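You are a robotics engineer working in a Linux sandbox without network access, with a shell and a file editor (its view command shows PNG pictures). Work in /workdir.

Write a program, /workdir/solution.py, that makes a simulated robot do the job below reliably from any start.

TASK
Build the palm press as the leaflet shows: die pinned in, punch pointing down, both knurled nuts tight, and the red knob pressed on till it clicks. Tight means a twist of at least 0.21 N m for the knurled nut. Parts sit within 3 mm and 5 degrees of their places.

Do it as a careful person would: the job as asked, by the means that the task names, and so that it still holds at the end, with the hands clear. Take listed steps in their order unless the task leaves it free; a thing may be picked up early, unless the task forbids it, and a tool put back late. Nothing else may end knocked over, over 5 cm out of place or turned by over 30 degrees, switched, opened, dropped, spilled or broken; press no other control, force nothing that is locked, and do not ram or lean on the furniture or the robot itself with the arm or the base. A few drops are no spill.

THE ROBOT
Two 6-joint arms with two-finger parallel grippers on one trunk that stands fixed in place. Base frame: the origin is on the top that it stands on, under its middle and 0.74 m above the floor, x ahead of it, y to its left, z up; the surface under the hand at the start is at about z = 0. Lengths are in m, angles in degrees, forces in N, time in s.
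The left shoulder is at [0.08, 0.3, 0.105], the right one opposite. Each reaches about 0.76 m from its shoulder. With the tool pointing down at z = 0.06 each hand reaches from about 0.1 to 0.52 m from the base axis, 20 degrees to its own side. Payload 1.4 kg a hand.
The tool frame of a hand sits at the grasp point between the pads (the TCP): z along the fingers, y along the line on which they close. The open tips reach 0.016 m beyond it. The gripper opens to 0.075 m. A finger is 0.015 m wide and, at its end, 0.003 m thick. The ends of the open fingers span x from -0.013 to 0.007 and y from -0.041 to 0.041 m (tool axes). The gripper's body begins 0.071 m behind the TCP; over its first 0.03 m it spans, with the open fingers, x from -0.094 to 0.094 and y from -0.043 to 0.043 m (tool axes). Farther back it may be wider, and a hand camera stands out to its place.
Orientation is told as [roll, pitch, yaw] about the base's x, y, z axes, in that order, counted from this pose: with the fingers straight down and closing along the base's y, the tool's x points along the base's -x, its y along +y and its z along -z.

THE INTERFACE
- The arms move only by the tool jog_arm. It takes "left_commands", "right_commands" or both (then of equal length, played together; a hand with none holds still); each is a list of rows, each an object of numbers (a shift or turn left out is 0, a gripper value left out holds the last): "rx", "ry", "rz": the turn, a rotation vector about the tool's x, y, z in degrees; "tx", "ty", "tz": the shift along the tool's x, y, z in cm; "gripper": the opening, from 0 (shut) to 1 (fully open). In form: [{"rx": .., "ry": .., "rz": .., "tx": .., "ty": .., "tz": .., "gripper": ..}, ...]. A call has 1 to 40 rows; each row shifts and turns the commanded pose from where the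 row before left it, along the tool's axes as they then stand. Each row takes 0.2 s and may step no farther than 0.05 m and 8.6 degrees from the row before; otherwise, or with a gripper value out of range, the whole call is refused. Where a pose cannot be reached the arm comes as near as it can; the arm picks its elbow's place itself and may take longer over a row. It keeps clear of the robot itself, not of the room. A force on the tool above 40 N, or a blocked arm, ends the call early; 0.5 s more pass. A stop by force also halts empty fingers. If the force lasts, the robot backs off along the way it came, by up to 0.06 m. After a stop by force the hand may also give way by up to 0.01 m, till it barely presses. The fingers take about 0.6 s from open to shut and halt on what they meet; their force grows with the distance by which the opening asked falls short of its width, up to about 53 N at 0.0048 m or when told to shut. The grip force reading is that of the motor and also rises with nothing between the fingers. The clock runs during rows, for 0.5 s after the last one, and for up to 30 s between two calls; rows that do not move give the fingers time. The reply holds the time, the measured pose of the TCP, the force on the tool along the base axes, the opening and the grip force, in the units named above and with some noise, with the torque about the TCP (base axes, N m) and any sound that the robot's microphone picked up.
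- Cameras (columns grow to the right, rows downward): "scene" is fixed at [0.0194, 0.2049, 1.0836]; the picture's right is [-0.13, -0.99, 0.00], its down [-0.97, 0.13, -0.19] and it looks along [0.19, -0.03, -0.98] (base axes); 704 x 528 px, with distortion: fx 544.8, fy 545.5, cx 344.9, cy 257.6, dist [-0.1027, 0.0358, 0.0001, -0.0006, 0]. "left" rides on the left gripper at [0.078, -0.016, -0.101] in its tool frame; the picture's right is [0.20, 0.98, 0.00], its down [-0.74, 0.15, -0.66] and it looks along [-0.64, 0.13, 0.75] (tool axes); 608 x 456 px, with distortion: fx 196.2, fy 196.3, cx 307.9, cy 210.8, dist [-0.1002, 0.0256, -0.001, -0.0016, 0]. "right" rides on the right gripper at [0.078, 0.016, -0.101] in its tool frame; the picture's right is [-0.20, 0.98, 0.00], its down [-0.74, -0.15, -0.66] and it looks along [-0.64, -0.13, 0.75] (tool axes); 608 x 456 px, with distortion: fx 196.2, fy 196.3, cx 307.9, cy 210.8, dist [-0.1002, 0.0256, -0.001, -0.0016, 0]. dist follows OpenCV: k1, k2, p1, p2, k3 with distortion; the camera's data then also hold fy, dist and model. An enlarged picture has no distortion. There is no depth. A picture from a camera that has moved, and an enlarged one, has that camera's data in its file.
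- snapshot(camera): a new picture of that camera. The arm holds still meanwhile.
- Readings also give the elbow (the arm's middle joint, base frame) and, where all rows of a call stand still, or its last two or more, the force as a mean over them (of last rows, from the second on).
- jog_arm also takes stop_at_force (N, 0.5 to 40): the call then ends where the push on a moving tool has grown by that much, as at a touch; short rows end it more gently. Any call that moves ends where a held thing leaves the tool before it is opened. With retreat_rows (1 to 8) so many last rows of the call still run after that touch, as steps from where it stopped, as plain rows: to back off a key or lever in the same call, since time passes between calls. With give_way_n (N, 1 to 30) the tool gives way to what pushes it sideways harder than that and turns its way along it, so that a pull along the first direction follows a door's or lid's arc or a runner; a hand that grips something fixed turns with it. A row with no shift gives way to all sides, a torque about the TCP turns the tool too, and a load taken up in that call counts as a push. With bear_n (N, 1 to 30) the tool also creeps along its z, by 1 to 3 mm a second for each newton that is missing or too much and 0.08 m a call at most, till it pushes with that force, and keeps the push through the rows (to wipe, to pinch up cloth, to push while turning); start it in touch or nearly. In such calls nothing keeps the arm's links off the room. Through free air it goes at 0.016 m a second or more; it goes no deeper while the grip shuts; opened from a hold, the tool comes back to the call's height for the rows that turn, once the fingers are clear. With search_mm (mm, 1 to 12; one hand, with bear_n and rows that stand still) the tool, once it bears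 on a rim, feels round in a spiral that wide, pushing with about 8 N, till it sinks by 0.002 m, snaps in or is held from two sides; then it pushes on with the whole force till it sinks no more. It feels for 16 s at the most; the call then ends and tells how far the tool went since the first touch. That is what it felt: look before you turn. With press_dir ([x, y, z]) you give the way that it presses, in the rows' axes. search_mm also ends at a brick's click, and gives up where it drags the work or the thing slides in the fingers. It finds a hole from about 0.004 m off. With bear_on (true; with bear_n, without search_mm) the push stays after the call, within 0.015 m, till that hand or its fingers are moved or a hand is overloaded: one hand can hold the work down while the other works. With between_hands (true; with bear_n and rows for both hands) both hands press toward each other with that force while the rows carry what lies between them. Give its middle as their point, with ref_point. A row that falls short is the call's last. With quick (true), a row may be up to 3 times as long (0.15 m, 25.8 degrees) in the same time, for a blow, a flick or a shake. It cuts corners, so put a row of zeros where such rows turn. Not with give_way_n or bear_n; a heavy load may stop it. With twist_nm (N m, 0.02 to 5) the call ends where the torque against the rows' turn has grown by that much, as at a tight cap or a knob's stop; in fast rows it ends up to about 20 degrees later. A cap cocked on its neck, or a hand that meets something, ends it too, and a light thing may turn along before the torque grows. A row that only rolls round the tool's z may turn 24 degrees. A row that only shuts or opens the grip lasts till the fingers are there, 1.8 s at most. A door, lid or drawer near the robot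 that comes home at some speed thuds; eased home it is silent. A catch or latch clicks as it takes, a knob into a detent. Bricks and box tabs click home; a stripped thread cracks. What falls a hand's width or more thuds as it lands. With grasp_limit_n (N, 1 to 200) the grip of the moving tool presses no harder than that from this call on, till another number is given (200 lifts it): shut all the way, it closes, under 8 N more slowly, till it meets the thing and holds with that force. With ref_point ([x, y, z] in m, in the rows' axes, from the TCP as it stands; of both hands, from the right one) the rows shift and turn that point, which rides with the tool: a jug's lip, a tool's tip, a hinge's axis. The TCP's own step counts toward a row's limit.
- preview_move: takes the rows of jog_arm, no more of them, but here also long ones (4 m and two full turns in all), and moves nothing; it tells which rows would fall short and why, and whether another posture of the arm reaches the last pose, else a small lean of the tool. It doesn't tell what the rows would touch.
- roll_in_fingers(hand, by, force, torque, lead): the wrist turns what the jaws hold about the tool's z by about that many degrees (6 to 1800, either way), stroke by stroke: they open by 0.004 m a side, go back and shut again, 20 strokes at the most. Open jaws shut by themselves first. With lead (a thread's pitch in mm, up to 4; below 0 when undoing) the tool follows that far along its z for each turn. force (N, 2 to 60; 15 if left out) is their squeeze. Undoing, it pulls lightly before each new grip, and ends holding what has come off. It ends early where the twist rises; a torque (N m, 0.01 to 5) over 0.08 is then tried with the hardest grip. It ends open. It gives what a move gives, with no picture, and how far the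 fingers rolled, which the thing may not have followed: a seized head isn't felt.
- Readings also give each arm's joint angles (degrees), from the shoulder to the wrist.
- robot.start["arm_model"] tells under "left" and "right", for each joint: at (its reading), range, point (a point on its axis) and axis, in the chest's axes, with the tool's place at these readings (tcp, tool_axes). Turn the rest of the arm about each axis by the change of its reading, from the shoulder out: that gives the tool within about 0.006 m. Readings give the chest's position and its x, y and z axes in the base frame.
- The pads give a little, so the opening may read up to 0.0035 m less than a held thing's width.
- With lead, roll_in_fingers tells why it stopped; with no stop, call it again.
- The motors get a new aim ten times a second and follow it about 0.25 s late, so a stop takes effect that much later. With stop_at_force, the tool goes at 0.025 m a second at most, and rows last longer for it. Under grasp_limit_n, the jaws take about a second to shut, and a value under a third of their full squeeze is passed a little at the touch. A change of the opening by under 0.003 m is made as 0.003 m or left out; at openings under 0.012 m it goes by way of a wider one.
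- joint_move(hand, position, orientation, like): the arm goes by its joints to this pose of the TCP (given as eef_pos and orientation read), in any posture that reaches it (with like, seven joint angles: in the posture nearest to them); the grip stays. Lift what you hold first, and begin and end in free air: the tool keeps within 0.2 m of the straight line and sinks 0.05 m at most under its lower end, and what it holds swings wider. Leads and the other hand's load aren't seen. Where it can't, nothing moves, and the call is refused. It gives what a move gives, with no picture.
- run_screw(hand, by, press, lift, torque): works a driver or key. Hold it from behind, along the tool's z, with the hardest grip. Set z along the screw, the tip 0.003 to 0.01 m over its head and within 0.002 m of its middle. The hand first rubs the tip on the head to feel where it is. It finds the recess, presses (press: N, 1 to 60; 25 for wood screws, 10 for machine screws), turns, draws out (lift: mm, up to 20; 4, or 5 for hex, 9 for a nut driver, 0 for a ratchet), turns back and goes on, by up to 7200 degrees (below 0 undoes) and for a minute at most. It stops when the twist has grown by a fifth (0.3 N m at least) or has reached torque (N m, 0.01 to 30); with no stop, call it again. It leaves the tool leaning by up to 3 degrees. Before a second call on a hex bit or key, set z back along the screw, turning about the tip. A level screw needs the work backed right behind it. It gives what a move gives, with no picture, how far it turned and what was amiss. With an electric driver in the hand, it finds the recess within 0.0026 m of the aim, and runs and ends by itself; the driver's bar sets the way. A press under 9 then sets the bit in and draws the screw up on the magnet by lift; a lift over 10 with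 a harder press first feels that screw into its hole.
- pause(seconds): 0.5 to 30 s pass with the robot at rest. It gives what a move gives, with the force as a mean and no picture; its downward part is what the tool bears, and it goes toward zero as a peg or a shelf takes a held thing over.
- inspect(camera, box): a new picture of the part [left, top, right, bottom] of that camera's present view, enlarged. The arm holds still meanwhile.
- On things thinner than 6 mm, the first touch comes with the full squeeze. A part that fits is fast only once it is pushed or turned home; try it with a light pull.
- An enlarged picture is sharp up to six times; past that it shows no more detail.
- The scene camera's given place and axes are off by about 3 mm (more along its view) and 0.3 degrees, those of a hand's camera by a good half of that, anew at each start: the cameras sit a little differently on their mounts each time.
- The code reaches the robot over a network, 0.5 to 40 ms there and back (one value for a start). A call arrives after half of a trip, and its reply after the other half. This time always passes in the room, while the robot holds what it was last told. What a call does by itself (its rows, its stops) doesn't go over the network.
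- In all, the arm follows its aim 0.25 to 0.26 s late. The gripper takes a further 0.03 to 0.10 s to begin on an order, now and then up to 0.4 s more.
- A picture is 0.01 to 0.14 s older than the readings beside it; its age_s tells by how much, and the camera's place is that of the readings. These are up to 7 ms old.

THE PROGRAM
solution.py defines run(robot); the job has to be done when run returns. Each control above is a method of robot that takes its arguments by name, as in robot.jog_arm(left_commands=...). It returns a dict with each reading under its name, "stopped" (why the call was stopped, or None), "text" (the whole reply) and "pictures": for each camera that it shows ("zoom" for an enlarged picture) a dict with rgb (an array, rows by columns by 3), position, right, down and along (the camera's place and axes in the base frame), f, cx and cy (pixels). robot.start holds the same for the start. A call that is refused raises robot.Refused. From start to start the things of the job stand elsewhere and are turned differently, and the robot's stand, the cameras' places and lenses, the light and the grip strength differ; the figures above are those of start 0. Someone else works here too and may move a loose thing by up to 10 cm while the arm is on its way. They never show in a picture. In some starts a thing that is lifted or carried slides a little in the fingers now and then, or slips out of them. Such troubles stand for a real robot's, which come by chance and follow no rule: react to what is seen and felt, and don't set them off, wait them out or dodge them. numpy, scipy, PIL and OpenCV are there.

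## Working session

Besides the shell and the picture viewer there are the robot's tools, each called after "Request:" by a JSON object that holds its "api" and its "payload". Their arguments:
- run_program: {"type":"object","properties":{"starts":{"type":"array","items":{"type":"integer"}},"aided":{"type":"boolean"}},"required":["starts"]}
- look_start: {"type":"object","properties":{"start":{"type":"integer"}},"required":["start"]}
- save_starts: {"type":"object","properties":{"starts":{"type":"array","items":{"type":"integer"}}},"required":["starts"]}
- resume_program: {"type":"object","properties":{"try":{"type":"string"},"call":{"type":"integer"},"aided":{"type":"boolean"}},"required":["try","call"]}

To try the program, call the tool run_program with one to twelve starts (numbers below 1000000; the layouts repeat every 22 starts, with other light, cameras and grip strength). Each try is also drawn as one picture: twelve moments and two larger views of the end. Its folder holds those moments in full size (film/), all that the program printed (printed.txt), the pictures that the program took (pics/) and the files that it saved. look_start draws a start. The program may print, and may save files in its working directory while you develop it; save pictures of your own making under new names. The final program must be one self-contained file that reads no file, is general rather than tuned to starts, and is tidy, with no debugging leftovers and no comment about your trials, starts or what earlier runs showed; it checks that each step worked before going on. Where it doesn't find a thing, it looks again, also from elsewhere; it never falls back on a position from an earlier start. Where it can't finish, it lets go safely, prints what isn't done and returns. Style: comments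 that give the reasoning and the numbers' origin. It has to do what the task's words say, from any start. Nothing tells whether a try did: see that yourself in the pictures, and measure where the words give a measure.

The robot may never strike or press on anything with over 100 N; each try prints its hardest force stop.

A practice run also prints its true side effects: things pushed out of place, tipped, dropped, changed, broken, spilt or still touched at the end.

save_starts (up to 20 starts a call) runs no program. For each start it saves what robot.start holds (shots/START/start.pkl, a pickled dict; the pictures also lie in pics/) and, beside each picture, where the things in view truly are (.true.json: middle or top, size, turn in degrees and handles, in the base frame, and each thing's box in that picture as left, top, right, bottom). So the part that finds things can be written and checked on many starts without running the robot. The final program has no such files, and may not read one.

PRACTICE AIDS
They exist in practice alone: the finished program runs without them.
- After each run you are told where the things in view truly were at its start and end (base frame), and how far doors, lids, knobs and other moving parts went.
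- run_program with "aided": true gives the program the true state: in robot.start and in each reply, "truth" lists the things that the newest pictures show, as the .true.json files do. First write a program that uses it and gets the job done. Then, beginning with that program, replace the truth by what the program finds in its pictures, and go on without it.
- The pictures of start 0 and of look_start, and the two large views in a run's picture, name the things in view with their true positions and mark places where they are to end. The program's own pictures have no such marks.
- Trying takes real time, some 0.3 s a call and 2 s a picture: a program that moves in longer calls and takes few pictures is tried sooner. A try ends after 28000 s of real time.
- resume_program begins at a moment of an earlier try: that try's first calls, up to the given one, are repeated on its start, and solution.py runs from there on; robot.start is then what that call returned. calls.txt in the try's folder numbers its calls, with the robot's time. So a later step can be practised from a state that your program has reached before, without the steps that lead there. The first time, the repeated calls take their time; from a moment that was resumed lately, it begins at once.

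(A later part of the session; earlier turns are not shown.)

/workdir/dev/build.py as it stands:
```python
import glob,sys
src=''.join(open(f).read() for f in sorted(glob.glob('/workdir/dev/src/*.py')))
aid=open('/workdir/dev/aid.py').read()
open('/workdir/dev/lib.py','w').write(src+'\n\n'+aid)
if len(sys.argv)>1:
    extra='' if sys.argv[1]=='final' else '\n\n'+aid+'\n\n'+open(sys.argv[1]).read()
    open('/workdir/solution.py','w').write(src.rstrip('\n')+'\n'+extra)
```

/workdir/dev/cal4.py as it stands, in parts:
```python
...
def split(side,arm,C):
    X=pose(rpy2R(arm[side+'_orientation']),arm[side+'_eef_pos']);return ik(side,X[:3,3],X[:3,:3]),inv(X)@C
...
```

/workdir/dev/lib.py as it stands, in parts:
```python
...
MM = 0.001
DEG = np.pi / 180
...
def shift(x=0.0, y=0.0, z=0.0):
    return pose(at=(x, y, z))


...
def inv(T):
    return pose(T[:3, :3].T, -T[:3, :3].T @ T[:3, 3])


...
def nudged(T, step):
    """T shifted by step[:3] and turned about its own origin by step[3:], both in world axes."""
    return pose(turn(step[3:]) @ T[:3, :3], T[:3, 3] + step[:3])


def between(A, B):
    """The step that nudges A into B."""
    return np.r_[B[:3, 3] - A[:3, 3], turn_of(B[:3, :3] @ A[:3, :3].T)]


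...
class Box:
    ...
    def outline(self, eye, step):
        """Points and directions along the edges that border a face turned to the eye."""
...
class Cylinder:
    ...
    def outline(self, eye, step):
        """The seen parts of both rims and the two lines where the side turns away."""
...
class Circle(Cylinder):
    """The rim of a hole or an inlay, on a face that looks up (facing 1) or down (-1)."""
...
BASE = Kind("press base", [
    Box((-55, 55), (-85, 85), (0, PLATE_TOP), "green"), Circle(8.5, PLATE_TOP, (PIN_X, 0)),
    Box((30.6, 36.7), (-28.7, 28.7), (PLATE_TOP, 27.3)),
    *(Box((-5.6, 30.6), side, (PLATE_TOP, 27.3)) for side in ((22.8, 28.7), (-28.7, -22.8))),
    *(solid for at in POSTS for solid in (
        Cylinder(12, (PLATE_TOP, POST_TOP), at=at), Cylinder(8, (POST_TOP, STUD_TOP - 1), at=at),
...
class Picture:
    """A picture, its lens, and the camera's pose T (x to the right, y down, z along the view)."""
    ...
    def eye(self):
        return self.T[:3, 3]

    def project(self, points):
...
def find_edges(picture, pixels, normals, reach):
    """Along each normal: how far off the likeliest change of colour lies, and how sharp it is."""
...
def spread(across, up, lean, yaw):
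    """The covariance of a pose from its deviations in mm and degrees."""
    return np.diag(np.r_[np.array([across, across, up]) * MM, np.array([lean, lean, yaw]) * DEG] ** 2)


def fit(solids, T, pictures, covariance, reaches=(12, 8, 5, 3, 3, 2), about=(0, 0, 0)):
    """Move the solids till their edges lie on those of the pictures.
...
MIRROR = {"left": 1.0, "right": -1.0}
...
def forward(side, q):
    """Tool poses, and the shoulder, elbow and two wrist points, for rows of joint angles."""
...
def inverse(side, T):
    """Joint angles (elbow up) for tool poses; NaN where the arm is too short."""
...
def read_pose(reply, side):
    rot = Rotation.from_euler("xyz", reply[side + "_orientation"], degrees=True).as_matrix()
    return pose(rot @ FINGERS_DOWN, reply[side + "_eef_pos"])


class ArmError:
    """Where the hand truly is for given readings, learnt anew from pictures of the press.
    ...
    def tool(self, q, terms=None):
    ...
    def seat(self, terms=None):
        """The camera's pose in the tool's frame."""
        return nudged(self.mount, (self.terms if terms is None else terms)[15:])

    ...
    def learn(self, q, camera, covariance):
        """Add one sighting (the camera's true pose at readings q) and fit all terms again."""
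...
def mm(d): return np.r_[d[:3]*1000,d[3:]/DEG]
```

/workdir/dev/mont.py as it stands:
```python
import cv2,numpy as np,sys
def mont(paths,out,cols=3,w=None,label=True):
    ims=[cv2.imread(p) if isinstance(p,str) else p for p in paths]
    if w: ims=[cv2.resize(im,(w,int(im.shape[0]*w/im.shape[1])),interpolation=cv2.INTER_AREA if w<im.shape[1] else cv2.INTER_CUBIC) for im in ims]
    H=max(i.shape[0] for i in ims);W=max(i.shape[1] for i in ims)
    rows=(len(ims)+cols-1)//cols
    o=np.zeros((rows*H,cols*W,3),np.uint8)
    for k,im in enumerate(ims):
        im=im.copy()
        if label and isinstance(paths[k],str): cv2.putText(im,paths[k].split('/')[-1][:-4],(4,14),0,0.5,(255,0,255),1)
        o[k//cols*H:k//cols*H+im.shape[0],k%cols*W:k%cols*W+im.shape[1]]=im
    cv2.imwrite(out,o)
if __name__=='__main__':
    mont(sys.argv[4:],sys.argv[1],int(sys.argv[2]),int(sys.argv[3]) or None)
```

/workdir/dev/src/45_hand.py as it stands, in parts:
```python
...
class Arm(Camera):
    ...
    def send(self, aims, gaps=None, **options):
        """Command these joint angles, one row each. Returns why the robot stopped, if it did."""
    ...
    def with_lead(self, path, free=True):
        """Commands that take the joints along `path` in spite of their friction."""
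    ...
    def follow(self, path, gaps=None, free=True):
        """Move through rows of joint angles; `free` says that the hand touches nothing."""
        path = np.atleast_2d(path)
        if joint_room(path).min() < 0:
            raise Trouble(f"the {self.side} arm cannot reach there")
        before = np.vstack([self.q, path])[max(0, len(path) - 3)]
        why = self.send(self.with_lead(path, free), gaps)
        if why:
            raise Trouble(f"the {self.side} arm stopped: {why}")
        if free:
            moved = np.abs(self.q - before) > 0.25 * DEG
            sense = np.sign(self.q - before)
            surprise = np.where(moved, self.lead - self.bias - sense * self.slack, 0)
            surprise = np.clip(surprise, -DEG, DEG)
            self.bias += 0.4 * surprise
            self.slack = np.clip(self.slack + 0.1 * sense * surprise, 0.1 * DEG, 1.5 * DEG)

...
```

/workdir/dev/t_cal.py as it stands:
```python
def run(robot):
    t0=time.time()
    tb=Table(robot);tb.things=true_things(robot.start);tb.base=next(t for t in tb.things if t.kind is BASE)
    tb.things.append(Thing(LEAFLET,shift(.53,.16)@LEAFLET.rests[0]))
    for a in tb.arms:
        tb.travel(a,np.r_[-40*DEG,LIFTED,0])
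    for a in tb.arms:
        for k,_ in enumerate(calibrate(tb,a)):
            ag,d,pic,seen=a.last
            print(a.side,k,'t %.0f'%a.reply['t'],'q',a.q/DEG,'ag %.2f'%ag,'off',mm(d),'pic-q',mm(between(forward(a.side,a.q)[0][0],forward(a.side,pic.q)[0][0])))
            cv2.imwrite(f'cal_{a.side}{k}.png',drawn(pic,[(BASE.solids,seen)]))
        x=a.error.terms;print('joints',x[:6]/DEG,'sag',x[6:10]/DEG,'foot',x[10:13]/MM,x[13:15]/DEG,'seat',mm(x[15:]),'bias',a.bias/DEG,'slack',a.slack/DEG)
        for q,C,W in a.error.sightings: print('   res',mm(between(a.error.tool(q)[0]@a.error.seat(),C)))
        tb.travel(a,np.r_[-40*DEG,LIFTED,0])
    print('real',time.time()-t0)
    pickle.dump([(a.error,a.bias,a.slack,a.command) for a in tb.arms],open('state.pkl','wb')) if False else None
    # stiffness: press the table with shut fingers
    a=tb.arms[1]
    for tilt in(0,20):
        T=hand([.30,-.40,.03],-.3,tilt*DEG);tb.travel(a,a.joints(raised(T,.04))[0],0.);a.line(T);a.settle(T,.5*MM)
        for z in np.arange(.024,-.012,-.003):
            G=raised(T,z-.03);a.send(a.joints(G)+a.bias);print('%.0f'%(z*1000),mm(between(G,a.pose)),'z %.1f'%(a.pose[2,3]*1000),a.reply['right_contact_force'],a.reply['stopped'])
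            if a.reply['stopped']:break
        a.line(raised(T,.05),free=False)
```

```bash
cd /workdir; head -28 runs/011_start0/printed.txt | cut -c1-210; python3 dev/mont.py view/a.png 4 480 runs/011_start0/cal_right*.png
```

```text
left 0 t 11 q [ 44.33 -12.56  92.17  75.59  90.15   0.75] ag 0.80 off [3.21 4.44 0.69 2.13 2.43 1.6 ] pic-q [ 0.14 -0.23  0.3  -0.07  0.02  0.02]
left 1 t 14 q [ 32.59  -3.63  81.85  81.52  64.89 -54.15] ag 0.80 off [3.21 4.44 0.69 2.13 2.43 1.6 ] pic-q [-42.06  10.77 -13.8    5.35   5.58  47.04]
left 2 t 17 q [ 45.98   1.85  79.2   84.08  74.59 -84.79] ag 0.82 off [-2.15 -1.72 -0.63 -0.22 -0.22 -0.02] pic-q [-1.15 -0.    0.16  0.06  0.07 -0.06]
left 3 t 20 q [ 21.8  -34.   112.58  61.92  60.95 -34.81] ag 0.82 off [ 0.08 -1.09 -1.2  -0.37 -0.07 -0.54] pic-q [-0.5  -0.29  0.57 -0.04  0.01 -0.04]
left 4 t 23 q [ 62.41 -19.83 100.09  80.89 101.67  34.84] ag 0.80 off [-0.67 -0.09 -0.08  0.17  0.05  0.05] pic-q [-0.28 -0.51  0.49 -0.09 -0.05 -0.04]
left 5 t 25 q [ 62.92  -2.76  83.76  81.91 121.67  62.74] ag 0.79 off [-0.29 -0.14 -0.48 -0.    0.15 -0.05] pic-q [ 0.04  0.09  0.63 -0.09 -0.04 -0.08]
left 6 t 28 q [ 52.32  -1.57  84.58  80.76 106.42  96.4 ] ag 0.82 off [-0.76  0.25  0.32  0.09  0.16 -0.44] pic-q [-0.02  0.77  0.32  0.05 -0.12  0.02]
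left 7 t 31 q [46.39  0.11 83.82 69.08 94.97 10.05] ag 0.75 off [-0.15  0.03 -0.67 -0.09 -0.   -0.25] pic-q [-0.14 -0.74  0.57 -0.04 -0.03 -0.08]
joints [ 0.06  0.31 -0.35  3.1  -0.3   1.52] sag [ 0.52 -0.15  1.64 -1.12] foot [10.88  3.15 -4.22] [ 0.29 -0.54] seat [-0.82  0.79  0.46 -0.25  0.06 -0.03] bias [ 0.03 -0.22  0.02 -0.24  0.02 -0.07] slack [0.2
   res [ 0.84 -0.31  1.02  0.02  0.14  0.24]
   res [-0.08 -0.05  0.15  0.03 -0.08  0.09]
   res [-0.44 -0.02  0.1  -0.02 -0.01 -0.02]
   res [-0.2  -0.7   0.15  0.03 -0.02  0.16]
   res [ 0.2  -0.14 -0.33  0.02  0.02  0.09]
   res [-0.49  0.33  0.26  0.07  0.05 -0.31]
   res [-0.05  0.18 -0.49 -0.08  0.   -0.21]
right 0 t 42 q [59.07 15.43 63.4  76.68 89.13 -1.03] ag 0.79 off [-12.21   7.06   0.14   2.88  -0.87  -1.02] pic-q [ 0.38  0.49  0.23 -0.01 -0.09 -0.01]
right 1 t 45 q [ 66.94  23.86  51.31  83.1  113.81  46.33] ag 0.78 off [-2.33  1.04 -1.77  0.07  0.47  0.15] pic-q [ 0.34  0.18  0.15 -0.01  0.03 -0.03]
right 2 t 48 q [ 57.86  26.56  52.3   83.13 105.16  82.4 ] ag 0.79 off [-2.42  0.31  0.16 -0.02 -0.1   0.36] pic-q [-0.43  0.02 -0.12  0.04  0.02 -0.01]
right 3 t 51 q [ 70.12  -7.4   97.84  52.11 111.78  22.24] ag 0.82 off [-3.13  0.09 -0.34 -0.16 -0.19 -0.23] pic-q [ 0.64  0.14  0.18 -0.05 -0.01 -0.03]
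right 4 t 54 q [ 48.28   8.66  75.27  81.68  80.44 -30.33] ag 0.78 off [-1.81  1.22  0.5   0.08 -0.22 -0.01] pic-q [ 0.55  0.89  0.13  0.07 -0.04 -0.03]
right 5 t 56 q [ 45.71  24.48  53.34  84.03  58.35 -59.38] ag 0.79 off [-0.72  1.71  0.74 -0.44  0.17  0.14] pic-q [ 0.63  1.12  0.26  0.02 -0.11 -0.06]
right 6 t 59 q [ 52.9   21.37  62.84  76.21  72.54 -96.92] ag 0.81 off [ 0.59 -1.32 -0.01 -0.13 -0.07 -0.18] pic-q [-0.05  1.31  0.19  0.03 -0.07 -0.02]
right 7 t 63 q [ 56.94  30.63  46.23  76.    84.66 -12.4 ] ag 0.74 off [ 1.12 -0.59 -1.38  0.17 -0.05 -0.04] pic-q [ 0.25  0.6   0.24  0.04 -0.05  0.  ]
joints [-0.72 -0.61 -0.36 -3.3  -0.98  0.61] sag [1.02 0.14 3.17 3.04] foot [-18.04  -0.1    1.22] [-0.6  -0.13] seat [ 1.99 -0.62 -1.44  0.03  0.18  0.04] bias [ 0.   -0.44  0.42 -0.24  0.06 -0.12] slack [0.32
   res [ 1.13  0.01  1.06 -0.08  0.11 -0.14]
   res [ 0.86 -0.27 -0.43  0.07  0.09  0.04]
   res [-0.62 -0.04  0.5  -0.01  0.07  0.29]
```

View /workdir/view/a.png

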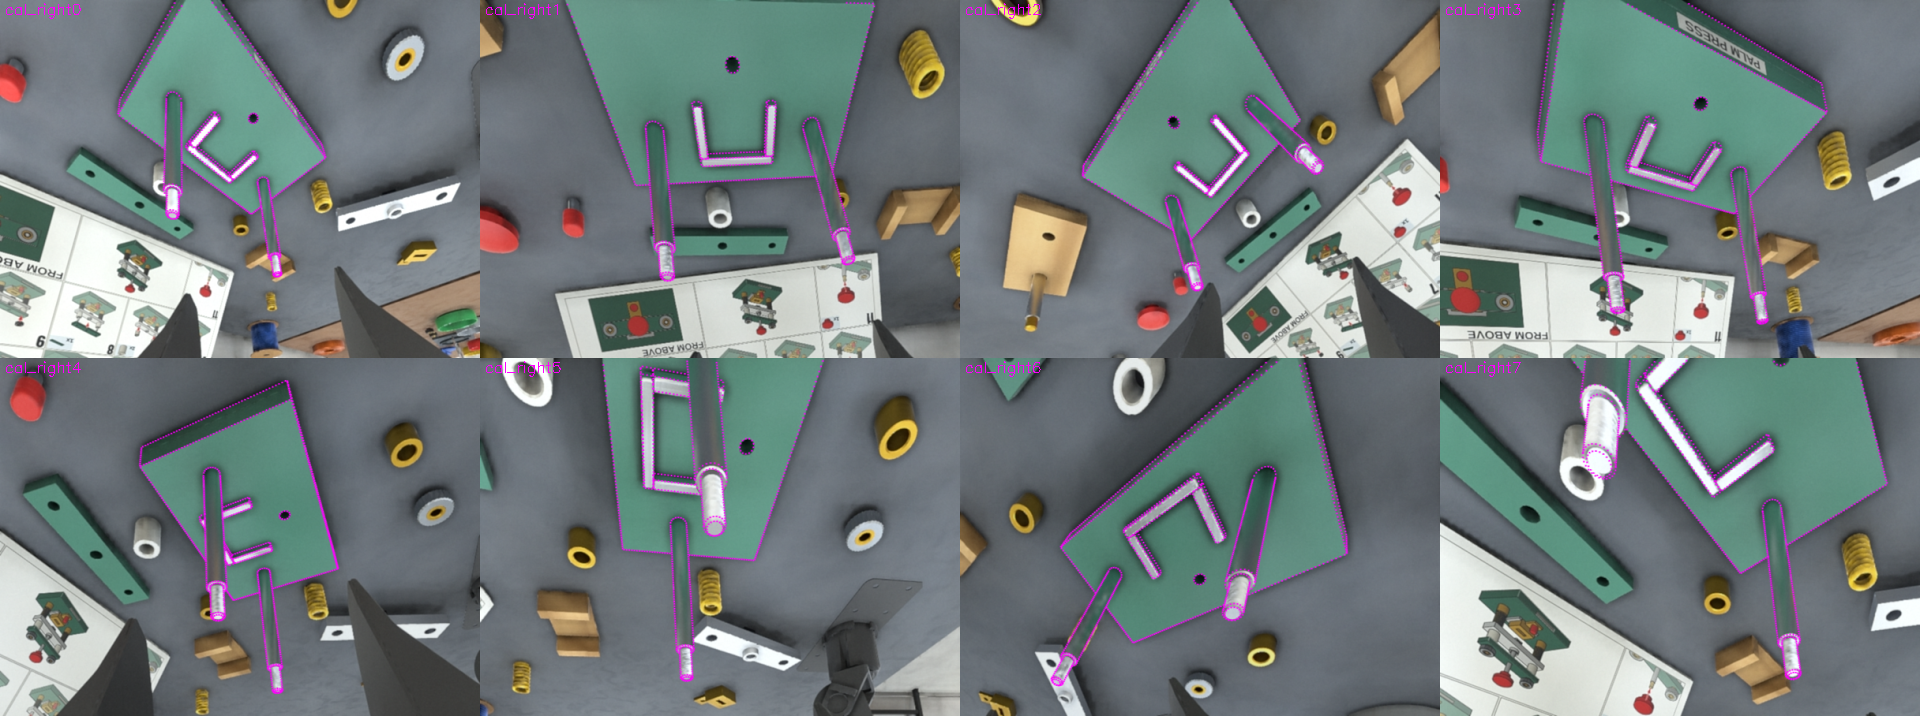

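```bash
cd /workdir/dev; df -h /workdir | tail -1; du -sh ../runs; head -5 ../runs/011_start0/calls.txt | cut -c1-200; ls ../runs/011_start0/pics | head -12 | tr '\n' ' '; cat ../runs/011_start0/pics/00[5-9]_zoom.json | head -c 600
cat >> aid.py <<'E'
class Rec:
    """records all calls (without pixels: those are in pics/)"""
    def __init__(s,robot):
        s.robot=robot;s.start=robot.start;s.Refused=robot.Refused;s.f=open('rec.pkl','wb');s.n=0;s.dump('start',{},robot.start)
    def dump(s,name,kw,r):
        r=dict(r)
        if 'pictures' in r: r['pictures']={c:{k:v for k,v in p.items() if k!='rgb'} for c,p in r['pictures'].items()}
        pickle.dump((s.n,name,kw,r),s.f);s.f.flush()
    def __getattr__(s,name):
        def call(**kw):
            s.n+=1;r=getattr(s.robot,name)(**kw);s.dump(name,kw,r);return r
        return call
def load_rec(folder):
    f=open(folder+'/rec.pkl','rb');out=[]
    while True:
        try: out.append(pickle.load(f))
        except EOFError: return out
def with_pixels(folder,e):
    n,name,kw,r=e;r=dict(r)
    if r.get('pictures'): r['pictures']={c:dict(p,rgb=cv2.imread(f'{folder}/pics/{n:03d}_{c}.png')[...,::-1].copy()) for c,p in r['pictures'].items()}
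    return r
class Replay:
    class Refused(Exception): pass
    class End(BaseException): pass
    def __init__(s,folder,until=None):
        s.folder=folder;s.log=load_rec(folder);s.start=with_pixels(folder,s.log[0]);s.n=0;s.until=until
    def __getattr__(s,name):
        def call(**kw):
            s.n+=1
            if s.n>=len(s.log) or s.n==s.until or s.log[s.n][1]!=name: raise Replay.End(s.n)
            return with_pixels(s.folder,s.log[s.n])
        return call
E
python3 - <<'E'
s=open('/workdir/dev/src/45_hand.py').read()
s=s.replace('''        why = self.send(self.with_lead(path, free), gaps)
''','''        # The arm needs two still rows more than a call gives it to come fully to rest.
        rows = [*range(len(path)), -1, -1]
        why = self.send(self.with_lead(path, free)[rows], None if gaps is None else gaps[rows])
''')
open('/workdir/dev/src/45_hand.py','w').write(s)
s=open('/workdir/dev/t_cal.py').read()
s=s.replace("    t0=time.time()\n","    t0=time.time();robot=Rec(robot)\n").replace("for tilt in(0,20):","for tilt in ():")
open('/workdir/dev/t_cal.py','w').write(s)
E
python3 build.py t_cal.py; python3 mont.py ../view/a.png 2 600 $(ls ../runs/011_start0/pics/*zoom.png | head -2)
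```

```text
/dev/vda        252G  1.7G   80G   2% /
149M	../runs
1 3.7 s jog_arm
2 7.0 s jog_arm
3 11.2 s jog_arm
4 11.2 s inspect
5 14.0 s jog_arm
000_left.json 000_left.png 000_right.json 000_right.png 000_scene.json 000_scene.png 005_zoom.json 005_zoom.png 008_zoom.json 008_zoom.png 010_zoom.json 010_zoom.png {"position": [0.1483, 0.1893, 0.2889], "right": [0.5411, 0.8364, -0.0878], "down": [0.3936, -0.1596, 0.9054], "along": [0.7432, -0.5245, -0.4155], "f": 357.4, "cx": 294.1, "cy": 423.9, "age_s": 0.038}{"position": [0.2659, 0.231, 0.2881], "right": [0.9847, 0.1635, -0.0594], "down": [0.1049, -0.2855, 0.9527], "along": [0.1387, -0.9443, -0.2983], "f": 370.6, "cx": 244.5, "cy": 440.1, "age_s": 0.017}
```

Request:
{"api": "run_program", "payload": {"starts": [0], "aided": true}}

```text
start 0: the program ran to its end; ended at 77 s after 36 calls; force stops 0; side effects: none; picture: runs/012_start0/film.png
truly, at the start (base frame, m): brass die middle [0.212, 0.49, 0.01], turned 134.0 degrees; red die pin middle [0.373, -0.069, 0.018], turned -87.0 degrees; ram plate middle [0.198, 0.298, 0.019], turned 155.0 degrees; green crosshead middle [0.432, 0.061, 0.006], turned -96.0 degrees; push rod middle [0.246, -0.13, 0.049], turned -77.0 degrees; brass collar middle [0.164, 0.068, 0.01], turned 163.0 degrees; yellow press spring middle [0.494, 0.399, 0.02], turned -162.0 degrees; white spacer middle [0.402, -0.275, 0.014], turned -38.0 degrees; brass collar middle [0.374, 0.182, 0.01], turned -120.0 degrees; yellow press spring middle [0.261, 0.212, 0.02], turned -46.0 degrees; white spacer middle [0.377, 0.061, 0.014], turned 76.0 degrees; red palm knob middle [0.383, -0.146, 0.015], turned 59.0 degrees; knurled nut middle [0.141, 0.139, 0.009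], turned 172.0 degrees; knurled nut middle [0.149, -0.073, 0.009], turned 158.0 degrees; wooden rest middle [0.405, 0.29, 0.012], turned -90.0 degrees; press base middle [0.285, 0.08, 0.074], turned -90.0 degrees
truly, at the end (base frame, m): brass die middle [0.212, 0.49, 0.01], turned 134.0 degrees; red die pin middle [0.373, -0.069, 0.018], turned -87.0 degrees; ram plate middle [0.198, 0.298, 0.019], turned 155.0 degrees; green crosshead middle [0.432, 0.061, 0.006], turned -96.0 degrees; push rod middle [0.246, -0.13, 0.049], turned -77.0 degrees; brass collar middle [0.164, 0.068, 0.01], turned 163.0 degrees; yellow press spring middle [0.494, 0.399, 0.02], turned -162.0 degrees; white spacer middle [0.402, -0.275, 0.014], turned -38.0 degrees; brass collar middle [0.374, 0.182, 0.01], turned -120.0 degrees; yellow press spring middle [0.261, 0.212, 0.02], turned -46.0 degrees; white spacer middle [0.377, 0.061, 0.014], turned 76.0 degrees; red palm knob middle [0.383, -0.146, 0.015], turned 59.0 degrees; knurled nut middle [0.141, 0.139, 0.009], turned 172.0 degrees; knurled nut middle [0.149, -0.073, 0.009], turned 158.0 degrees; wooden rest middle [0.405, 0.29, 0.012], turned -90.0 degrees
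 -0.06 -0.32] pic-q [-0.15 -0.18  0.52 -0.07  0.03 -0.03]
joints [ 0.06  0.39 -0.58  3.51 -0.13  1.45] sag [ 0.57 -0.49 -1.11 -0.74] foot [10.33  2.37 -5.61] [ 0.1  -0.39] seat [-0.77  0.62  0.28 -0.26  0.06 -0.03] bias [ 0.01 -0.18  0.23 -0.25  0.04 -0.  ] slack [0.35 0.42 0.39 0.52 0.58 0.3 ]
   res [ 0.83 -0.16  1.17  0.04  0.15  0.18]
   res [-2.95  9.71 -8.12 -2.14 -0.66  0.17]
   res [-0.01 -0.09  0.21  0.07 -0.01  0.09]
   res [-0.25 -0.27  0.28  0.02  0.03 -0.04]
   res [-0.14 -0.78  0.16  0.05 -0.02  0.18]
   res [ 0.3  -0.29 -0.34  0.    0.01  0.11]
   res [-0.84  0.53  0.44 -0.03  0.04 -0.22]
   res [ 0.09 -0.09 -0.43  0.01 -0.05 -0.28]
right 0 t 47 q [59.27 15.5  63.48 76.83 89.38 -0.94] ag 0.78 off [-11.99   7.33   0.51   2.84  -0.77  -0.98] pic-q [ 0.54  0.44 -0.04  0.03 -0.02 -0.04]
right 1 t 50 q [ 66.79  24.05  51.14  83.22 113.94  46.86] ag 0.80 off [-2.75  1.38 -2.29  0.11  0.36 -0.01] pic-q [ 0.3  -0.12  0.43 -0.03  0.02  0.03]
right 2 t 53 q [ 57.69  26.31  52.5   82.93 104.96  81.8 ] ag 0.81 off [-2.18  0.11  0.   -0.01 -0.07  0.38] pic-q [-0.21  0.08 -0.33  0.01 -0.01  0.02]
right 3 t 57 q [ 69.94  -7.58  98.13  52.16 111.62  22.3 ] ag 0.83 off [-2.82 -0.03 -0.48 -0.16 -0.18 -0.25] pic-q [ 0.22  0.1   0.27  0.03 -0.04 -0.03]
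right 4 t 60 q [ 48.35   8.67  75.42  81.91  80.39 -30.51] ag 0.78 off [-2.01  1.12  0.52  0.13 -0.21  0.  ] pic-q [ 0.64  0.47  0.11  0.05 -0.07 -0.03]
right 5 t 63 q [ 45.73  23.95  54.18  83.62  58.51 -59.4 ] ag 0.77 off [-0.48  0.83  0.51 -0.33  0.04  0.07] pic-q [ 0.42  0.78  0.44 -0.01 -0.09 -0.04]
right 6 t 66 q [ 52.86  21.54  62.55  76.44  72.63 -97.03] ag 0.81 off [ 0.72 -1.32 -0.49 -0.11 -0.   -0.12] pic-q [ 0.2   1.39  0.58  0.07 -0.08 -0.03]
right 7 t 70 q [ 57.07  30.23  47.14  75.58  84.74 -12.29] ag 0.74 off [ 1.03 -0.28 -1.05  0.13 -0.05 -0.07] pic-q [ 0.55  0.17  0.29 -0.02  0.    0.01]
joints [-0.79 -0.61 -0.46 -3.25 -1.03  0.58] sag [1.14 0.11 3.44 2.63] foot [-18.14   0.08   1.02] [-0.61 -0.1 ] seat [ 2.08 -0.45 -1.57  0.05  0.16  0.03] bias [ 0.09 -0.13  0.08 -0.07  0.12 -0.05] slack [0.31 0.51 0.5  0.42 0.36 0.32]
   res [ 1.26  0.21  1.46 -0.15  0.16 -0.08]
   res [ 0.47  0.04 -0.56  0.07  0.04 -0.06]
   res [-0.76 -0.19  0.4   0.03  0.05  0.3 ]
   res [-0.65 -0.19 -0.21  0.04 -0.07 -0.06]
   res [-0.35  0.42  0.37  0.05 -0.1   0.06]
   res [-0.42  1.08  0.32 -0.15  0.01  0.11]
   res [ 0.16 -0.52 -0.34 -0.06  0.01 -0.05]
   res [ 0.64 -0.18 -0.81  0.09 -0.04 -0.05]
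real 40.53485631942749
```

View /workdir/view/a.png

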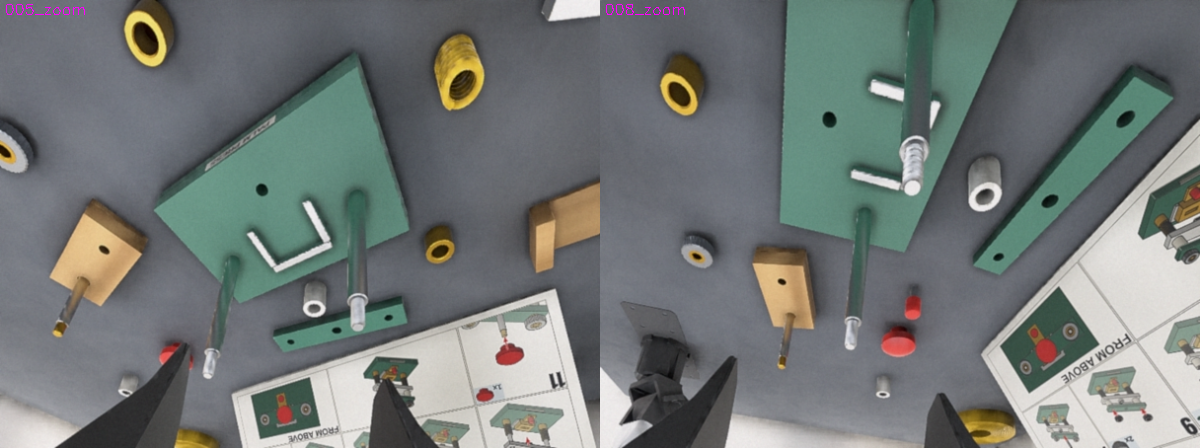

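```bash
cd /workdir/dev; grep -n "def split" -A8 cal*.py | head -30; grep -n "def q_of" -A6 kin.py; python3 - <<'E'
from lib import *
LG=pickle.load(open('/workdir/runs/006_start0/log.pkl','rb'))
M0={}
for e in LG[4:]:
    s=e['side'];P=read_pose(e['arm'],s);C=Picture(e['r']['pictures']['zoom']).T
    q=np.array(e['arm'][s+'_joint angles'])[[0,1,3,4,5,6]]*DEG
    F=forward(s,q)[0][0]
    M=inv(P)@C;M0.setdefault(s,M);M2=inv(F)@C
    print(s[0],q/DEG,'M(P)',M[:3,3]*1000,'M(F)',M2[:3,3]*1000,'P-F',mm(between(F,P)),e['arm'][s+'_finger_gap'])
E
```

```text
cal4.py:15:def split(side,arm,C):
cal4.py-16-    X=pose(rpy2R(arm[side+'_orientation']),arm[side+'_eef_pos']);return ik(side,X[:3,3],X[:3,:3]),inv(X)@C
cal4.py-17-if __name__=='__main__':
cal4.py-18-  O=pickle.load(open('/workdir/dev/cal2.pkl','rb'));TB=pose(p=[.285,.08,0.0006]);X={}
cal4.py-19-  for side in('left','right'):
cal4.py-20-    D=[split(side,arm,C)+(TB@inv(T)@C,) for s,arm,T,C,sc in O if s==side and sc>.75]
cal4.py-21-    def res(x):
cal4.py-22-        r=[]
cal4.py-23-        for q,M,C in D:
34:def q_of(r,side):
35-    return np.radians(np.delete(r[side+'_joint angles'],2))
36-if __name__=='__main__':
37-    np.set_printoptions(precision=4,suppress=True,linewidth=200)
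38-    q=np.radians([35.7, 12.7, 83.1, 83.0, 102.9, -3.2]);p,R=fk('left',q);print(p,np.degrees(ik('left',p,R)))
39-    q=np.radians([0.5, 26.1, 71.7, 83.7, 89.5, 0.7]);p,R=fk('right',q);print(p,np.degrees(ik('right',p,R)))
40-    for tilt in (-20,-10,0,10,20,30,45):
l [ 26.6 -13.3  97.   78.   73.3 -35.1] M(P) [  77.85  -16.63 -101.85] M(F) [  77.97  -16.98 -101.92] P-F [-0.37  0.03 -0.05  0.03  0.03  0.02] 0.0751
l [ 15.8 -10.7  95.1  81.7  89.5  -9.7] M(P) [  78.23  -16.19 -101.7 ] M(F) [  78.22  -16.32 -101.65] P-F [-0.14 -0.08 -0.19  0.04  0.07 -0.01] 0.0751
l [ 34.7 -17.   91.3  83.   70.2 -32.4] M(P) [  77.53  -16.72 -101.57] M(F) [  77.44  -16.68 -101.66] P-F [ 0.02  0.02 -0.    0.04  0.05  0.  ] 0.0751
l [ 59.1  -3.1  88.1  79.6 102.2  17.7] M(P) [  78.1   -16.43 -101.69] M(F) [  78.05  -16.47 -101.58] P-F [-0.02 -0.02 -0.23 -0.01  0.08  0.04] 0.0751
l [ 69.3 -13.6  88.1  78.6 100.   15.1] M(P) [  77.77  -16.59 -101.35] M(F) [  77.78  -16.68 -101.33] P-F [-0.12 -0.09 -0.05 -0.03  0.04 -0.  ] 0.0751
l [ 35.2   2.5  85.   82.9  85.2 -25. ] M(P) [  78.01  -16.71 -101.67] M(F) [  77.85  -16.63 -101.34] P-F [ 0.07 -0.19 -0.33 -0.01  0.05 -0.03] 0.0751
l [ 52.4  -3.2  78.1  82.  100.5  18.6] M(P) [  78.05  -16.14 -101.6 ] M(F) [  78.01  -16.05 -101.46] P-F [ 0.06  0.06 -0.26  0.01  0.08  0.01] 0.0751
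l [ 35.7 -29.5 104.5  78.1 100.2  32.8] M(P) [  77.93  -15.92 -101.84] M(F) [  78.06  -16.12 -101.93] P-F [-0.13 -0.3   0.11 -0.   -0.03 -0.05] 0.0751
l [ 42.5 -12.9  98.   75.1  83.5 -16.4] M(P) [  78.05  -16.69 -101.42] M(F) [  77.84  -16.63 -101.83] P-F [ 0.18  0.06  0.46 -0.   -0.    0.06] 0.0751
l [ 29.5  -0.9  83.6  80.6  89.3 -10.6] M(P) [  78.03  -16.33 -101.83] M(F) [  78.04  -16.37 -101.65] P-F [-0.02 -0.04 -0.24  0.04  0.01 -0.03] 0.0751
l [ 34.   10.1  75.5  83.5  87.8 -22.6] M(P) [  78.09  -16.61 -101.29] M(F) [  78.12  -16.4  -101.22] P-F [ 0.17  0.14 -0.07 -0.01  0.01  0.02] 0.0751
l [ 34.8 -23.9  97.8  78.6  98.1  29. ] M(P) [  77.69  -16.03 -102.03] M(F) [  77.65  -16.02 -101.79] P-F [ 0.26  0.02  0.06 -0.06 -0.12  0.05] 0.0751
l [ 35.3 -13.4  93.2  83.7  90.5 -19.8] M(P) [  77.87  -16.53 -101.72] M(F) [  77.87  -16.5  -101.68] P-F [ 0.16  0.03  0.08 -0.05 -0.04  0.06] 0.0751
l [ 49.5  -8.6  97.2  76.1 108.9  43.8] M(P) [  77.91  -16.18 -101.86] M(F) [  77.84  -16.19 -102.  ] P-F [ 0.04 -0.35  0.13 -0.08  0.   -0.13] 0.0751
l [ 55.7 -16.2  99.3  76.5 106.8  35.1] M(P) [  77.91  -15.96 -101.84] M(F) [  77.93  -16.05 -101.6 ] P-F [ 0.1  -0.1  -0.14  0.03 -0.05 -0.01] 0.0751
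l [  6.5 -25.6 107.2  83.1  81.8 -16. ] M(P) [  77.75  -16.32 -101.51] M(F) [  77.72  -16.38 -101.53] P-F [ 0.01  0.2  -0.06  0.08  0.02  0.09] 0.0751
r [ 35.3 -10.8 103.5  60.4  85.4   4.8] M(P) [  77.52   16.88 -100.8 ] M(F) [  77.33   17.14 -100.92] P-F [-0.17  0.49  0.18  0.07  0.06  0.09] 0.0751
r [47.4  0.7 87.9 76.5 94.7 37.3] M(P) [  77.84   17.02 -100.95] M(F) [  77.58   16.75 -100.8 ] P-F [ 0.31 -0.36 -0.16 -0.01  0.03 -0.08] 0.0751
r [ 71.3  20.   63.   79.1  82.1 -27.7] M(P) [  76.74   16.39 -100.98] M(F) [  76.75   16.41 -101.13] P-F [-0.24 -0.02  0.23  0.04  0.05  0.09] 0.0751
r [52.2  6.8 75.5 78.1 94.5 -0.6] M(P) [  77.01   16.82 -100.9 ] M(F) [  77.17   16.73 -100.85] P-F [-0.06 -0.01 -0.01  0.05 -0.02  0.07] 0.0751
r [45.2 12.1 65.9 84.4 92.4 33.5] M(P) [  77.76   16.8  -101.04] M(F) [  77.67   16.9  -101.07] P-F [ 0.18  0.13  0.21  0.03 -0.08 -0.01] 0.0751
r [ 53.1  -2.2  87.9  76.2  80.1 -33.2] M(P) [  76.99   16.52 -101.06] M(F) [  77.08   16.48 -101.25] P-F [ 0.05 -0.11  0.22  0.05  0.04 -0.03] 0.0751
r [63.5  1.3 87.  68.9 84.3 -8.5] M(P) [  76.99   16.47 -100.88] M(F) [  77.2    16.74 -101.08] P-F [-0.5  -0.08  0.15  0.03  0.01  0.09] 0.0751
r [53.  19.8 65.2 78.5 88.1 20.5] M(P) [  77.45   16.85 -100.82] M(F) [  77.44   16.46 -100.83] P-F [ 0.22 -0.23  0.01  0.03 -0.02  0.03] 0.0751
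r [ 51.7   9.4  75.4  79.9 100.5  37.8] M(P) [  77.7    16.51 -101.05] M(F) [  77.67   16.63 -100.89] P-F [-0.11  0.02 -0.4  -0.01  0.14 -0.06] 0.0751
r [45.1  0.5 75.2 79.2 92.1  7.5] M(P) [  77.58   17.11 -100.86] M(F) [  77.72   17.08 -101.21] P-F [-0.21 -0.07  0.36  0.09 -0.    0.02] 0.0751
r [42.8 -6.4 88.6 69.8 94.6 -2.2] M(P) [  77.36   16.62 -101.2 ] M(F) [  77.36   16.31 -101.36] P-F [ 0.23 -0.22  0.37  0.05 -0.09  0.  ] 0.0751
r [ 46.8  21.2  63.   83.2  94.7 -12. ] M(P) [  77.6    16.76 -100.66] M(F) [  77.31   16.82 -100.89] P-F [0.04 0.35 0.34 0.07 0.01 0.01] 0.0751
r [ 68.7  14.2  73.3  67.  106.4  30. ] M(P) [  77.3    16.72 -100.87] M(F) [  77.3    16.53 -100.7 ] P-F [ 0.17 -0.11 -0.17 -0.04 -0.01  0.02] 0.0751
r [59.1 23.9 58.3 82.9 99.   8.9] M(P) [  77.51   16.71 -100.86] M(F) [  77.72   16.5  -100.85] P-F [-0.05 -0.38 -0.21 -0.11  0.03  0.04] 0.0751
r [ 67.3 -10.6  95.5  68.   96.3  25.4] M(P) [  77.56   16.65 -100.88] M(F) [  77.36   16.54 -100.86] P-F [ 0.4  -0.15  0.14  0.02 -0.03 -0.13] 0.0751
r [ 55.4  12.7  66.4  78.2  72.3 -22.4] M(P) [  77.07   16.13 -100.68] M(F) [  77.01   16.43 -100.81] P-F [-0.15  0.07  0.34  0.06 -0.08 -0.03] 0.0751
```

```bash
cd /workdir/dev; cat > cal5.py <<'E'
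from lib import *
TB=shift(.285,.08)
views=[]
O=pickle.load(open('cal2.pkl','rb'));LG=pickle.load(open('/workdir/runs/006_start0/log.pkl','rb'))[4:]
for e,o in zip(LG,O):
    p=Picture(e['r']['pictures']['zoom']);views.append(dict(side=e['side'],P=read_pose(e['arm'],e['side']),pic=p,T=o[2]))
F='/workdir/runs/012_start0';L=load_rec(F);print(sorted(os.listdir(F+'/pics'))[6:12],[(e[0],e[1]) for e in L[:8]])
pickle.dump([(v['side'],v['P'],v['pic'].read,v['T']) for v in views],open('/tmp/v.pkl','wb'))
E
python3 cal5.py; cat ../runs/012_start0/calls.txt | head -12
```

```text
['005_zoom.json', '005_zoom.png', '008_zoom.json', '008_zoom.png', '010_zoom.json', '010_zoom.png'] [(0, 'start'), (1, 'jog_arm'), (2, 'jog_arm'), (3, 'jog_arm'), (4, 'inspect'), (5, 'jog_arm'), (6, 'inspect'), (7, 'jog_arm')]
1 4.0 s jog_arm
2 7.8 s jog_arm
3 12.3 s jog_arm
4 12.4 s inspect
5 15.4 s jog_arm
6 15.5 s inspect
7 18.6 s jog_arm
8 18.7 s inspect
9 22.4 s jog_arm
10 22.5 s inspect
11 25.6 s jog_arm
12 25.6 s inspect
```

```bash
cd /workdir/dev; python3 - <<'E'
s=open('aid.py').read()
a=s.index('def load_rec');b=s.index('class Replay')
s=s[:a]+'''def load_rec(folder):
    f=open(folder+'/rec.pkl','rb');out=[]
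    while True:
        try: out.append(pickle.load(f))
        except EOFError: break
    files=sorted((x for x in os.listdir(folder+'/pics') if x.endswith('.png') and not x.startswith('000_')),key=lambda x:int(x.split('_')[0]));k=0
    for n,name,kw,r in out:
        for c,p in (r.get('pictures') or {}).items():
            if n==0: p['file']=f'{folder}/pics/000_{c}.png'
            elif k<len(files): p['file']=f'{folder}/pics/{files[k]}';k+=1
    return out
def with_pixels(folder,e):
    r=dict(e[3])
    if r.get('pictures'): r['pictures']={c:dict(p,rgb=cv2.imread(p['file'])[...,::-1].copy()) for c,p in r['pictures'].items()}
    return r
'''+s[b:]
open('aid.py','w').write(s)
E
python3 build.py
cat > cal5.py <<'E'
from lib import *
TB=shift(.285,.08)
views=[]
O=pickle.load(open('cal2.pkl','rb'));LG=pickle.load(open('/workdir/runs/006_start0/log.pkl','rb'))[4:]
for e,o in zip(LG,O):
    p=Picture(e['r']['pictures']['zoom']);views.append(dict(side=e['side'],P=read_pose(e['arm'],e['side']),pic=p,T=o[2]))
F='/workdir/runs/012_start0';L=load_rec(F);st=with_pixels(F,L[0])
mount={s:inv(read_pose(st,s))@Picture(st['pictures'][s]).read for s in MIRROR}
def prefit(vs,solids):
    for v in vs: v['T'],v['ag'],v['cov']=fit(solids,v['T'],[v['pic']],spread(5,5,2,2),(6,4,3,2,2))
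prefit(views,BASE.solids)
def calib(side,vs,mode,rep=True):
    E=ArmError(side,mount[side]);D=[]
    for v in vs:
        if v['side']!=side or v['ag']<.65:continue
        C=TB@inv(v['T'])@v['pic'].read
        if mode=='a': q=inverse(side,v['P'])[0]
        if mode=='b': q=inverse(side,v['pic'].read@inv(E.mount))[0]
        if mode=='c': q=inverse(side,v['P'])[0];C=C@inv(v['pic'].read)@v['P']@E.mount
        lever=np.eye(6);lever[:3,3:]=np.cross(np.eye(3),v['pic'].read[:3,3]-v['T'][:3,3]).T
        E.learn(q,C,lever@v['cov']@lever.T)
    R=np.array([mm(between(E.tool(q)[0]@E.seat(),C)) for q,C,W in E.sightings]);x=E.terms
    if rep: print(side,mode,len(R),'rms',np.sqrt((R**2).mean(0)),'j',x[:6]/DEG,'sag',x[6:10]/DEG,'foot',x[10:13]/MM,x[13:15]/DEG,'seat',mm(x[15:]))
    return E
Es={s:calib(s,views,'a',False) for s in MIRROR}
for e in L[1:]:
    if e[1]=='jog_arm': last=e[3]
    if e[1]=='inspect':
        s=e[2]['camera'];p=Picture(with_pixels(F,e)['pictures']['zoom']);P=read_pose(last,s);C=Es[s].tool(inverse(s,P))[0]@Es[s].seat()
        views.append(dict(side=s,P=P,pic=p,T=p.read@inv(C)@TB))
prefit(views[32:],BASE.solids);prefit(views[32:],BASE.solids)
if __name__=='__main__':
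  print(np.array([v['ag'] for v in views]))
  for s in MIRROR:
    for m in'abc':calib(s,views,m)
E
python3 cal5.py
```

```text
[0.82 0.84 0.79 0.83 0.82 0.78 0.83 0.8  0.81 0.8  0.8  0.8  0.73 0.81 0.78 0.75 0.82 0.83 0.6  0.78 0.8  0.84 0.8  0.78 0.81 0.81 0.81 0.8  0.8  0.74 0.83 0.79 0.8  0.8  0.81 0.83 0.8  0.8  0.82 0.75 0.78 0.8  0.81
 0.83 0.77 0.76 0.61 0.66]
left a 24 rms [0.38 0.44 0.69 0.1  0.12 0.13] j [-0.05  0.38 -0.34  2.78 -0.41  1.5 ] sag [0.83 0.43 3.95 1.43] foot [ 9.85  3.72 -2.38] [ 0.28 -0.76] seat [-1.77  0.99  1.35 -0.11  0.07 -0.04]
left b 24 rms [0.4  0.44 0.73 0.1  0.13 0.12] j [-0.02  0.4  -0.39  2.84 -0.41  1.51] sag [0.77 0.44 3.75 1.66] foot [10.53  3.44 -2.86] [ 0.25 -0.73] seat [-1.11  1.09  1.13 -0.2   0.09 -0.04]
left c 24 rms [0.4  0.44 0.73 0.1  0.13 0.12] j [-0.02  0.39 -0.39  2.84 -0.4   1.51] sag [0.8  0.44 3.73 1.76] foot [10.57  3.44 -2.91] [ 0.24 -0.74] seat [-1.11  1.08  1.11 -0.2   0.1  -0.04]
right a 22 rms [0.59 0.39 0.44 0.11 0.09 0.13] j [-0.7  -0.47 -0.59 -3.48 -1.2   0.68] sag [1.54 0.21 4.7  0.66] foot [-18.07  -0.84   2.46] [-0.59 -0.3 ] seat [ 1.88 -1.05 -1.01  0.13  0.29  0.05]
right b 22 rms [0.58 0.41 0.46 0.1  0.08 0.13] j [-0.66 -0.46 -0.46 -3.6  -1.19  0.73] sag [1.56 0.47 4.11 0.74] foot [-17.86  -1.63   3.15] [-0.56 -0.3 ] seat [ 2.08 -0.56 -0.95  0.11  0.26  0.04]
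right c 22 rms [0.58 0.41 0.45 0.1  0.08 0.13] j [-0.66 -0.45 -0.46 -3.59 -1.19  0.73] sag [1.57 0.46 4.06 0.71] foot [-17.86  -1.59   3.1 ] [-0.55 -0.31] seat [ 2.07 -0.57 -0.96  0.11  0.26  0.04]
```

```bash
cd /workdir/dev; cat dims.py | head -50
```

```text
import numpy as np
from vis import *
from scipy.spatial import cKDTree
def fit_dims(make,par,views,free,sigma=[.02]*3+[.1]*3,iters=(6,4,3,3,2,2),verbose=True):
    "views: list of [pic,T]"
    par=dict(par)
    for reach in iters:
        H=np.eye(len(free))*1e-3;b=np.zeros(len(free));sc=[]
        model=make(**par)
        for v in views:
            pic=v[0];T,s,_,_=fit(model,v[1],pic,sigma,(reach,reach));v[1]=T;sc.append(s)
            P,uv,n,ids=outline(model,T,pic);d,g=find_edges(pic,uv,n,reach)
            J=np.empty((len(P),6+len(free)));c=T[:3,3]
            for a in range(3):
                e=np.eye(3)[a]*1e-5
                J[:,a]=((pic.project(P+e)-uv)*n).sum(1)/1e-5;J[:,3+a]=((pic.project(P+np.cross(e,P-c))-uv)*n).sum(1)/1e-5
            ok=np.ones(len(P),bool)
            for j,k in enumerate(free):
                p2=dict(par);p2[k]+=.02;P2,uv2,n2,id2=outline(make(**p2),T,pic)
                dd,i=cKDTree(np.c_[P2,id2]).query(np.c_[P,ids]);J[:,6+j]=((uv2[i]-uv)*n).sum(1)/.02;ok&=dd<1e-4
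            w=ok*np.clip((g-1.5)/5,0,1)/(1+(d/(reach*.5))**2)**2
            A=(J*w[:,None]).T@J;r=(J*w[:,None]).T@d;A[:6,:6]+=4*np.diag(1/np.array(sigma)**2)
            K=A[6:,:6]@np.linalg.inv(A[:6,:6]);H+=A[6:,6:]-K@A[:6,6:];b+=r[6:]-K@r[:6]
        x=np.linalg.solve(H,b)
        for j,k in enumerate(free): par[k]+=1.3*x[j]
        if verbose: print(reach,'%.2f'%np.mean(sc),{k:round(float(par[k]),2) for k in free})
    return par
```

```bash
cd /workdir/dev; cat > fd.py <<'E'
from lib import *
from scipy.spatial import cKDTree
def fit_dims(make,par,views,free=None,cov=None,iters=(4,3,3,2,2),verbose=True):
    "views: dicts with pic,T (and optionally their own prior T0,cov0)"
    par=dict(par);free=free or list(par)
    for reach in iters:
        H=np.eye(len(free))*1e-2;b=np.zeros(len(free));sc=[];model=make(**par);alt=[make(**dict(par,**{k:par[k]+.02})) for k in free]
        for v in views:
            pic=v['pic'];C=v.get('cov0',spread(5,5,2,2) if cov is None else cov)
            T,s,_=fit(model,v['T'],[pic],C,(reach,reach));v['T']=T;v['ag']=s;sc.append(s)
            P,uv,n=outline(model,T,pic)
            if len(P)<10:continue
            d,g=find_edges(pic,uv,n,reach)
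            pull=np.stack([((pic.project(P+1e-5*a)-uv)*n).sum(1) for a in np.eye(3)],1)/1e-5
            J=np.c_[pull,np.cross(P-T[:3,3],pull),np.zeros((len(P),len(free)))];ok=np.ones(len(P),bool)
            for j,m in enumerate(alt):
                P2,uv2,n2=outline(m,T,pic);dd,i=cKDTree(P2).query(P);J[:,6+j]=((uv2[i]-uv)*n).sum(1)/.02;ok&=dd<1e-4
            w=ok*np.clip((g-1.5)/5,0,1)/(1+(d/(reach*.5))**2)**2/4
            A=(J.T*w)@J;r=(J.T*w)@d;I=np.linalg.inv(C);A[:6,:6]+=I
            if 'T0' in v: r[:6]-=I@between(v['T0'],T)
            K=A[6:,:6]@np.linalg.inv(A[:6,:6]);H+=A[6:,6:]-K@A[:6,6:];b+=r[6:]-K@r[:6]
            v['K']=np.linalg.solve(A[:6,:6],np.c_[r[:6],A[:6,6:]])
        x=np.linalg.solve(H,b)
        for v in views:
            if 'K' in v: v['T']=nudged(v['T'],v['K'][:,0]-v['K'][:,1:]@x)
        for j,k in enumerate(free): par[k]+=x[j]
    if verbose: print('%.2f'%np.mean(sc),{k:round(float(par[k]),2) for k in free})
    return par
E
cat > cal6.py <<'E'
from cal5 import *
from fd import fit_dims
def make(w=55,l=85,z0=0,px=-26,pd=8.5,fx0=-5.6,fx1=30.6,fx2=36.7,fy0=22.8,fy1=28.7,fh=27.3,x=12,y=58,d=12,pt=126,sd=8,st=148,td=6,se=147,top=22):
    return [Box((-w,w),(-l,l),(z0,top)),Circle(pd,top,(px,0)),Box((fx1,fx2),(-fy1,fy1),(top,fh)),*(Box((fx0,fx1),s,(top,fh)) for s in((fy0,fy1),(-fy1,-fy0))),
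      *(q for at in((x,y),(x,-y)) for q in(Cylinder(d,(top,pt),at=at),Cylinder(sd,(pt,se),at=at),Circle(td,st,at)))]
import inspect
par={k:p.default for k,p in inspect.signature(make).parameters.items()}
vs=[v for v in views if v['ag']>.7]
par=fit_dims(make,par,vs,[k for k in par if k not in('y','top')])
prefit(views,make(**par))
for s in MIRROR:
    for m in'ab':calib(s,views,m)
E
python3 cal6.py
```

```text
0.83 {'w': 54.86, 'l': 84.91, 'z0': 0.62, 'px': -25.97, 'pd': 8.57, 'fx0': -5.63, 'fx1': 30.57, 'fx2': 36.71, 'fy0': 22.85, 'fy1': 28.64, 'fh': 27.26, 'x': 11.94, 'd': 11.9, 'pt': 125.04, 'sd': 7.83, 'st': 146.03, 'td': 5.84, 'se': 145.37}
left a 24 rms [0.34 0.34 0.24 0.09 0.06 0.12] j [ 0.05  0.35 -0.07  2.84 -0.4   1.55] sag [0.99 0.07 3.16 1.87] foot [10.94  3.36 -4.59] [ 0.07 -1.02] seat [-1.6   1.05  1.06 -0.11 -0.05 -0.04]
left b 24 rms [0.37 0.33 0.21 0.08 0.05 0.12] j [ 0.08  0.37 -0.11  2.9  -0.4   1.55] sag [0.92 0.07 2.95 2.17] foot [11.61  3.08 -5.06] [ 0.04 -0.98] seat [-0.93  1.15  0.87 -0.2  -0.03 -0.05]
right a 22 rms [0.57 0.29 0.31 0.09 0.09 0.14] j [-0.65 -0.17 -0.78 -3.07 -1.23  0.66] sag [ 1.13 -0.29  4.66  0.93] foot [-16.93  -0.17  -1.99] [-0.28 -0.5 ] seat [ 2.13 -0.91 -1.19  0.17  0.15  0.05]
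right b 22 rms [0.57 0.28 0.32 0.09 0.09 0.14] j [-0.61 -0.17 -0.67 -3.18 -1.22  0.71] sag [ 1.17 -0.02  4.04  0.93] foot [-16.73  -0.94  -1.34] [-0.25 -0.51] seat [ 2.34 -0.43 -1.15  0.15  0.12  0.03]
```

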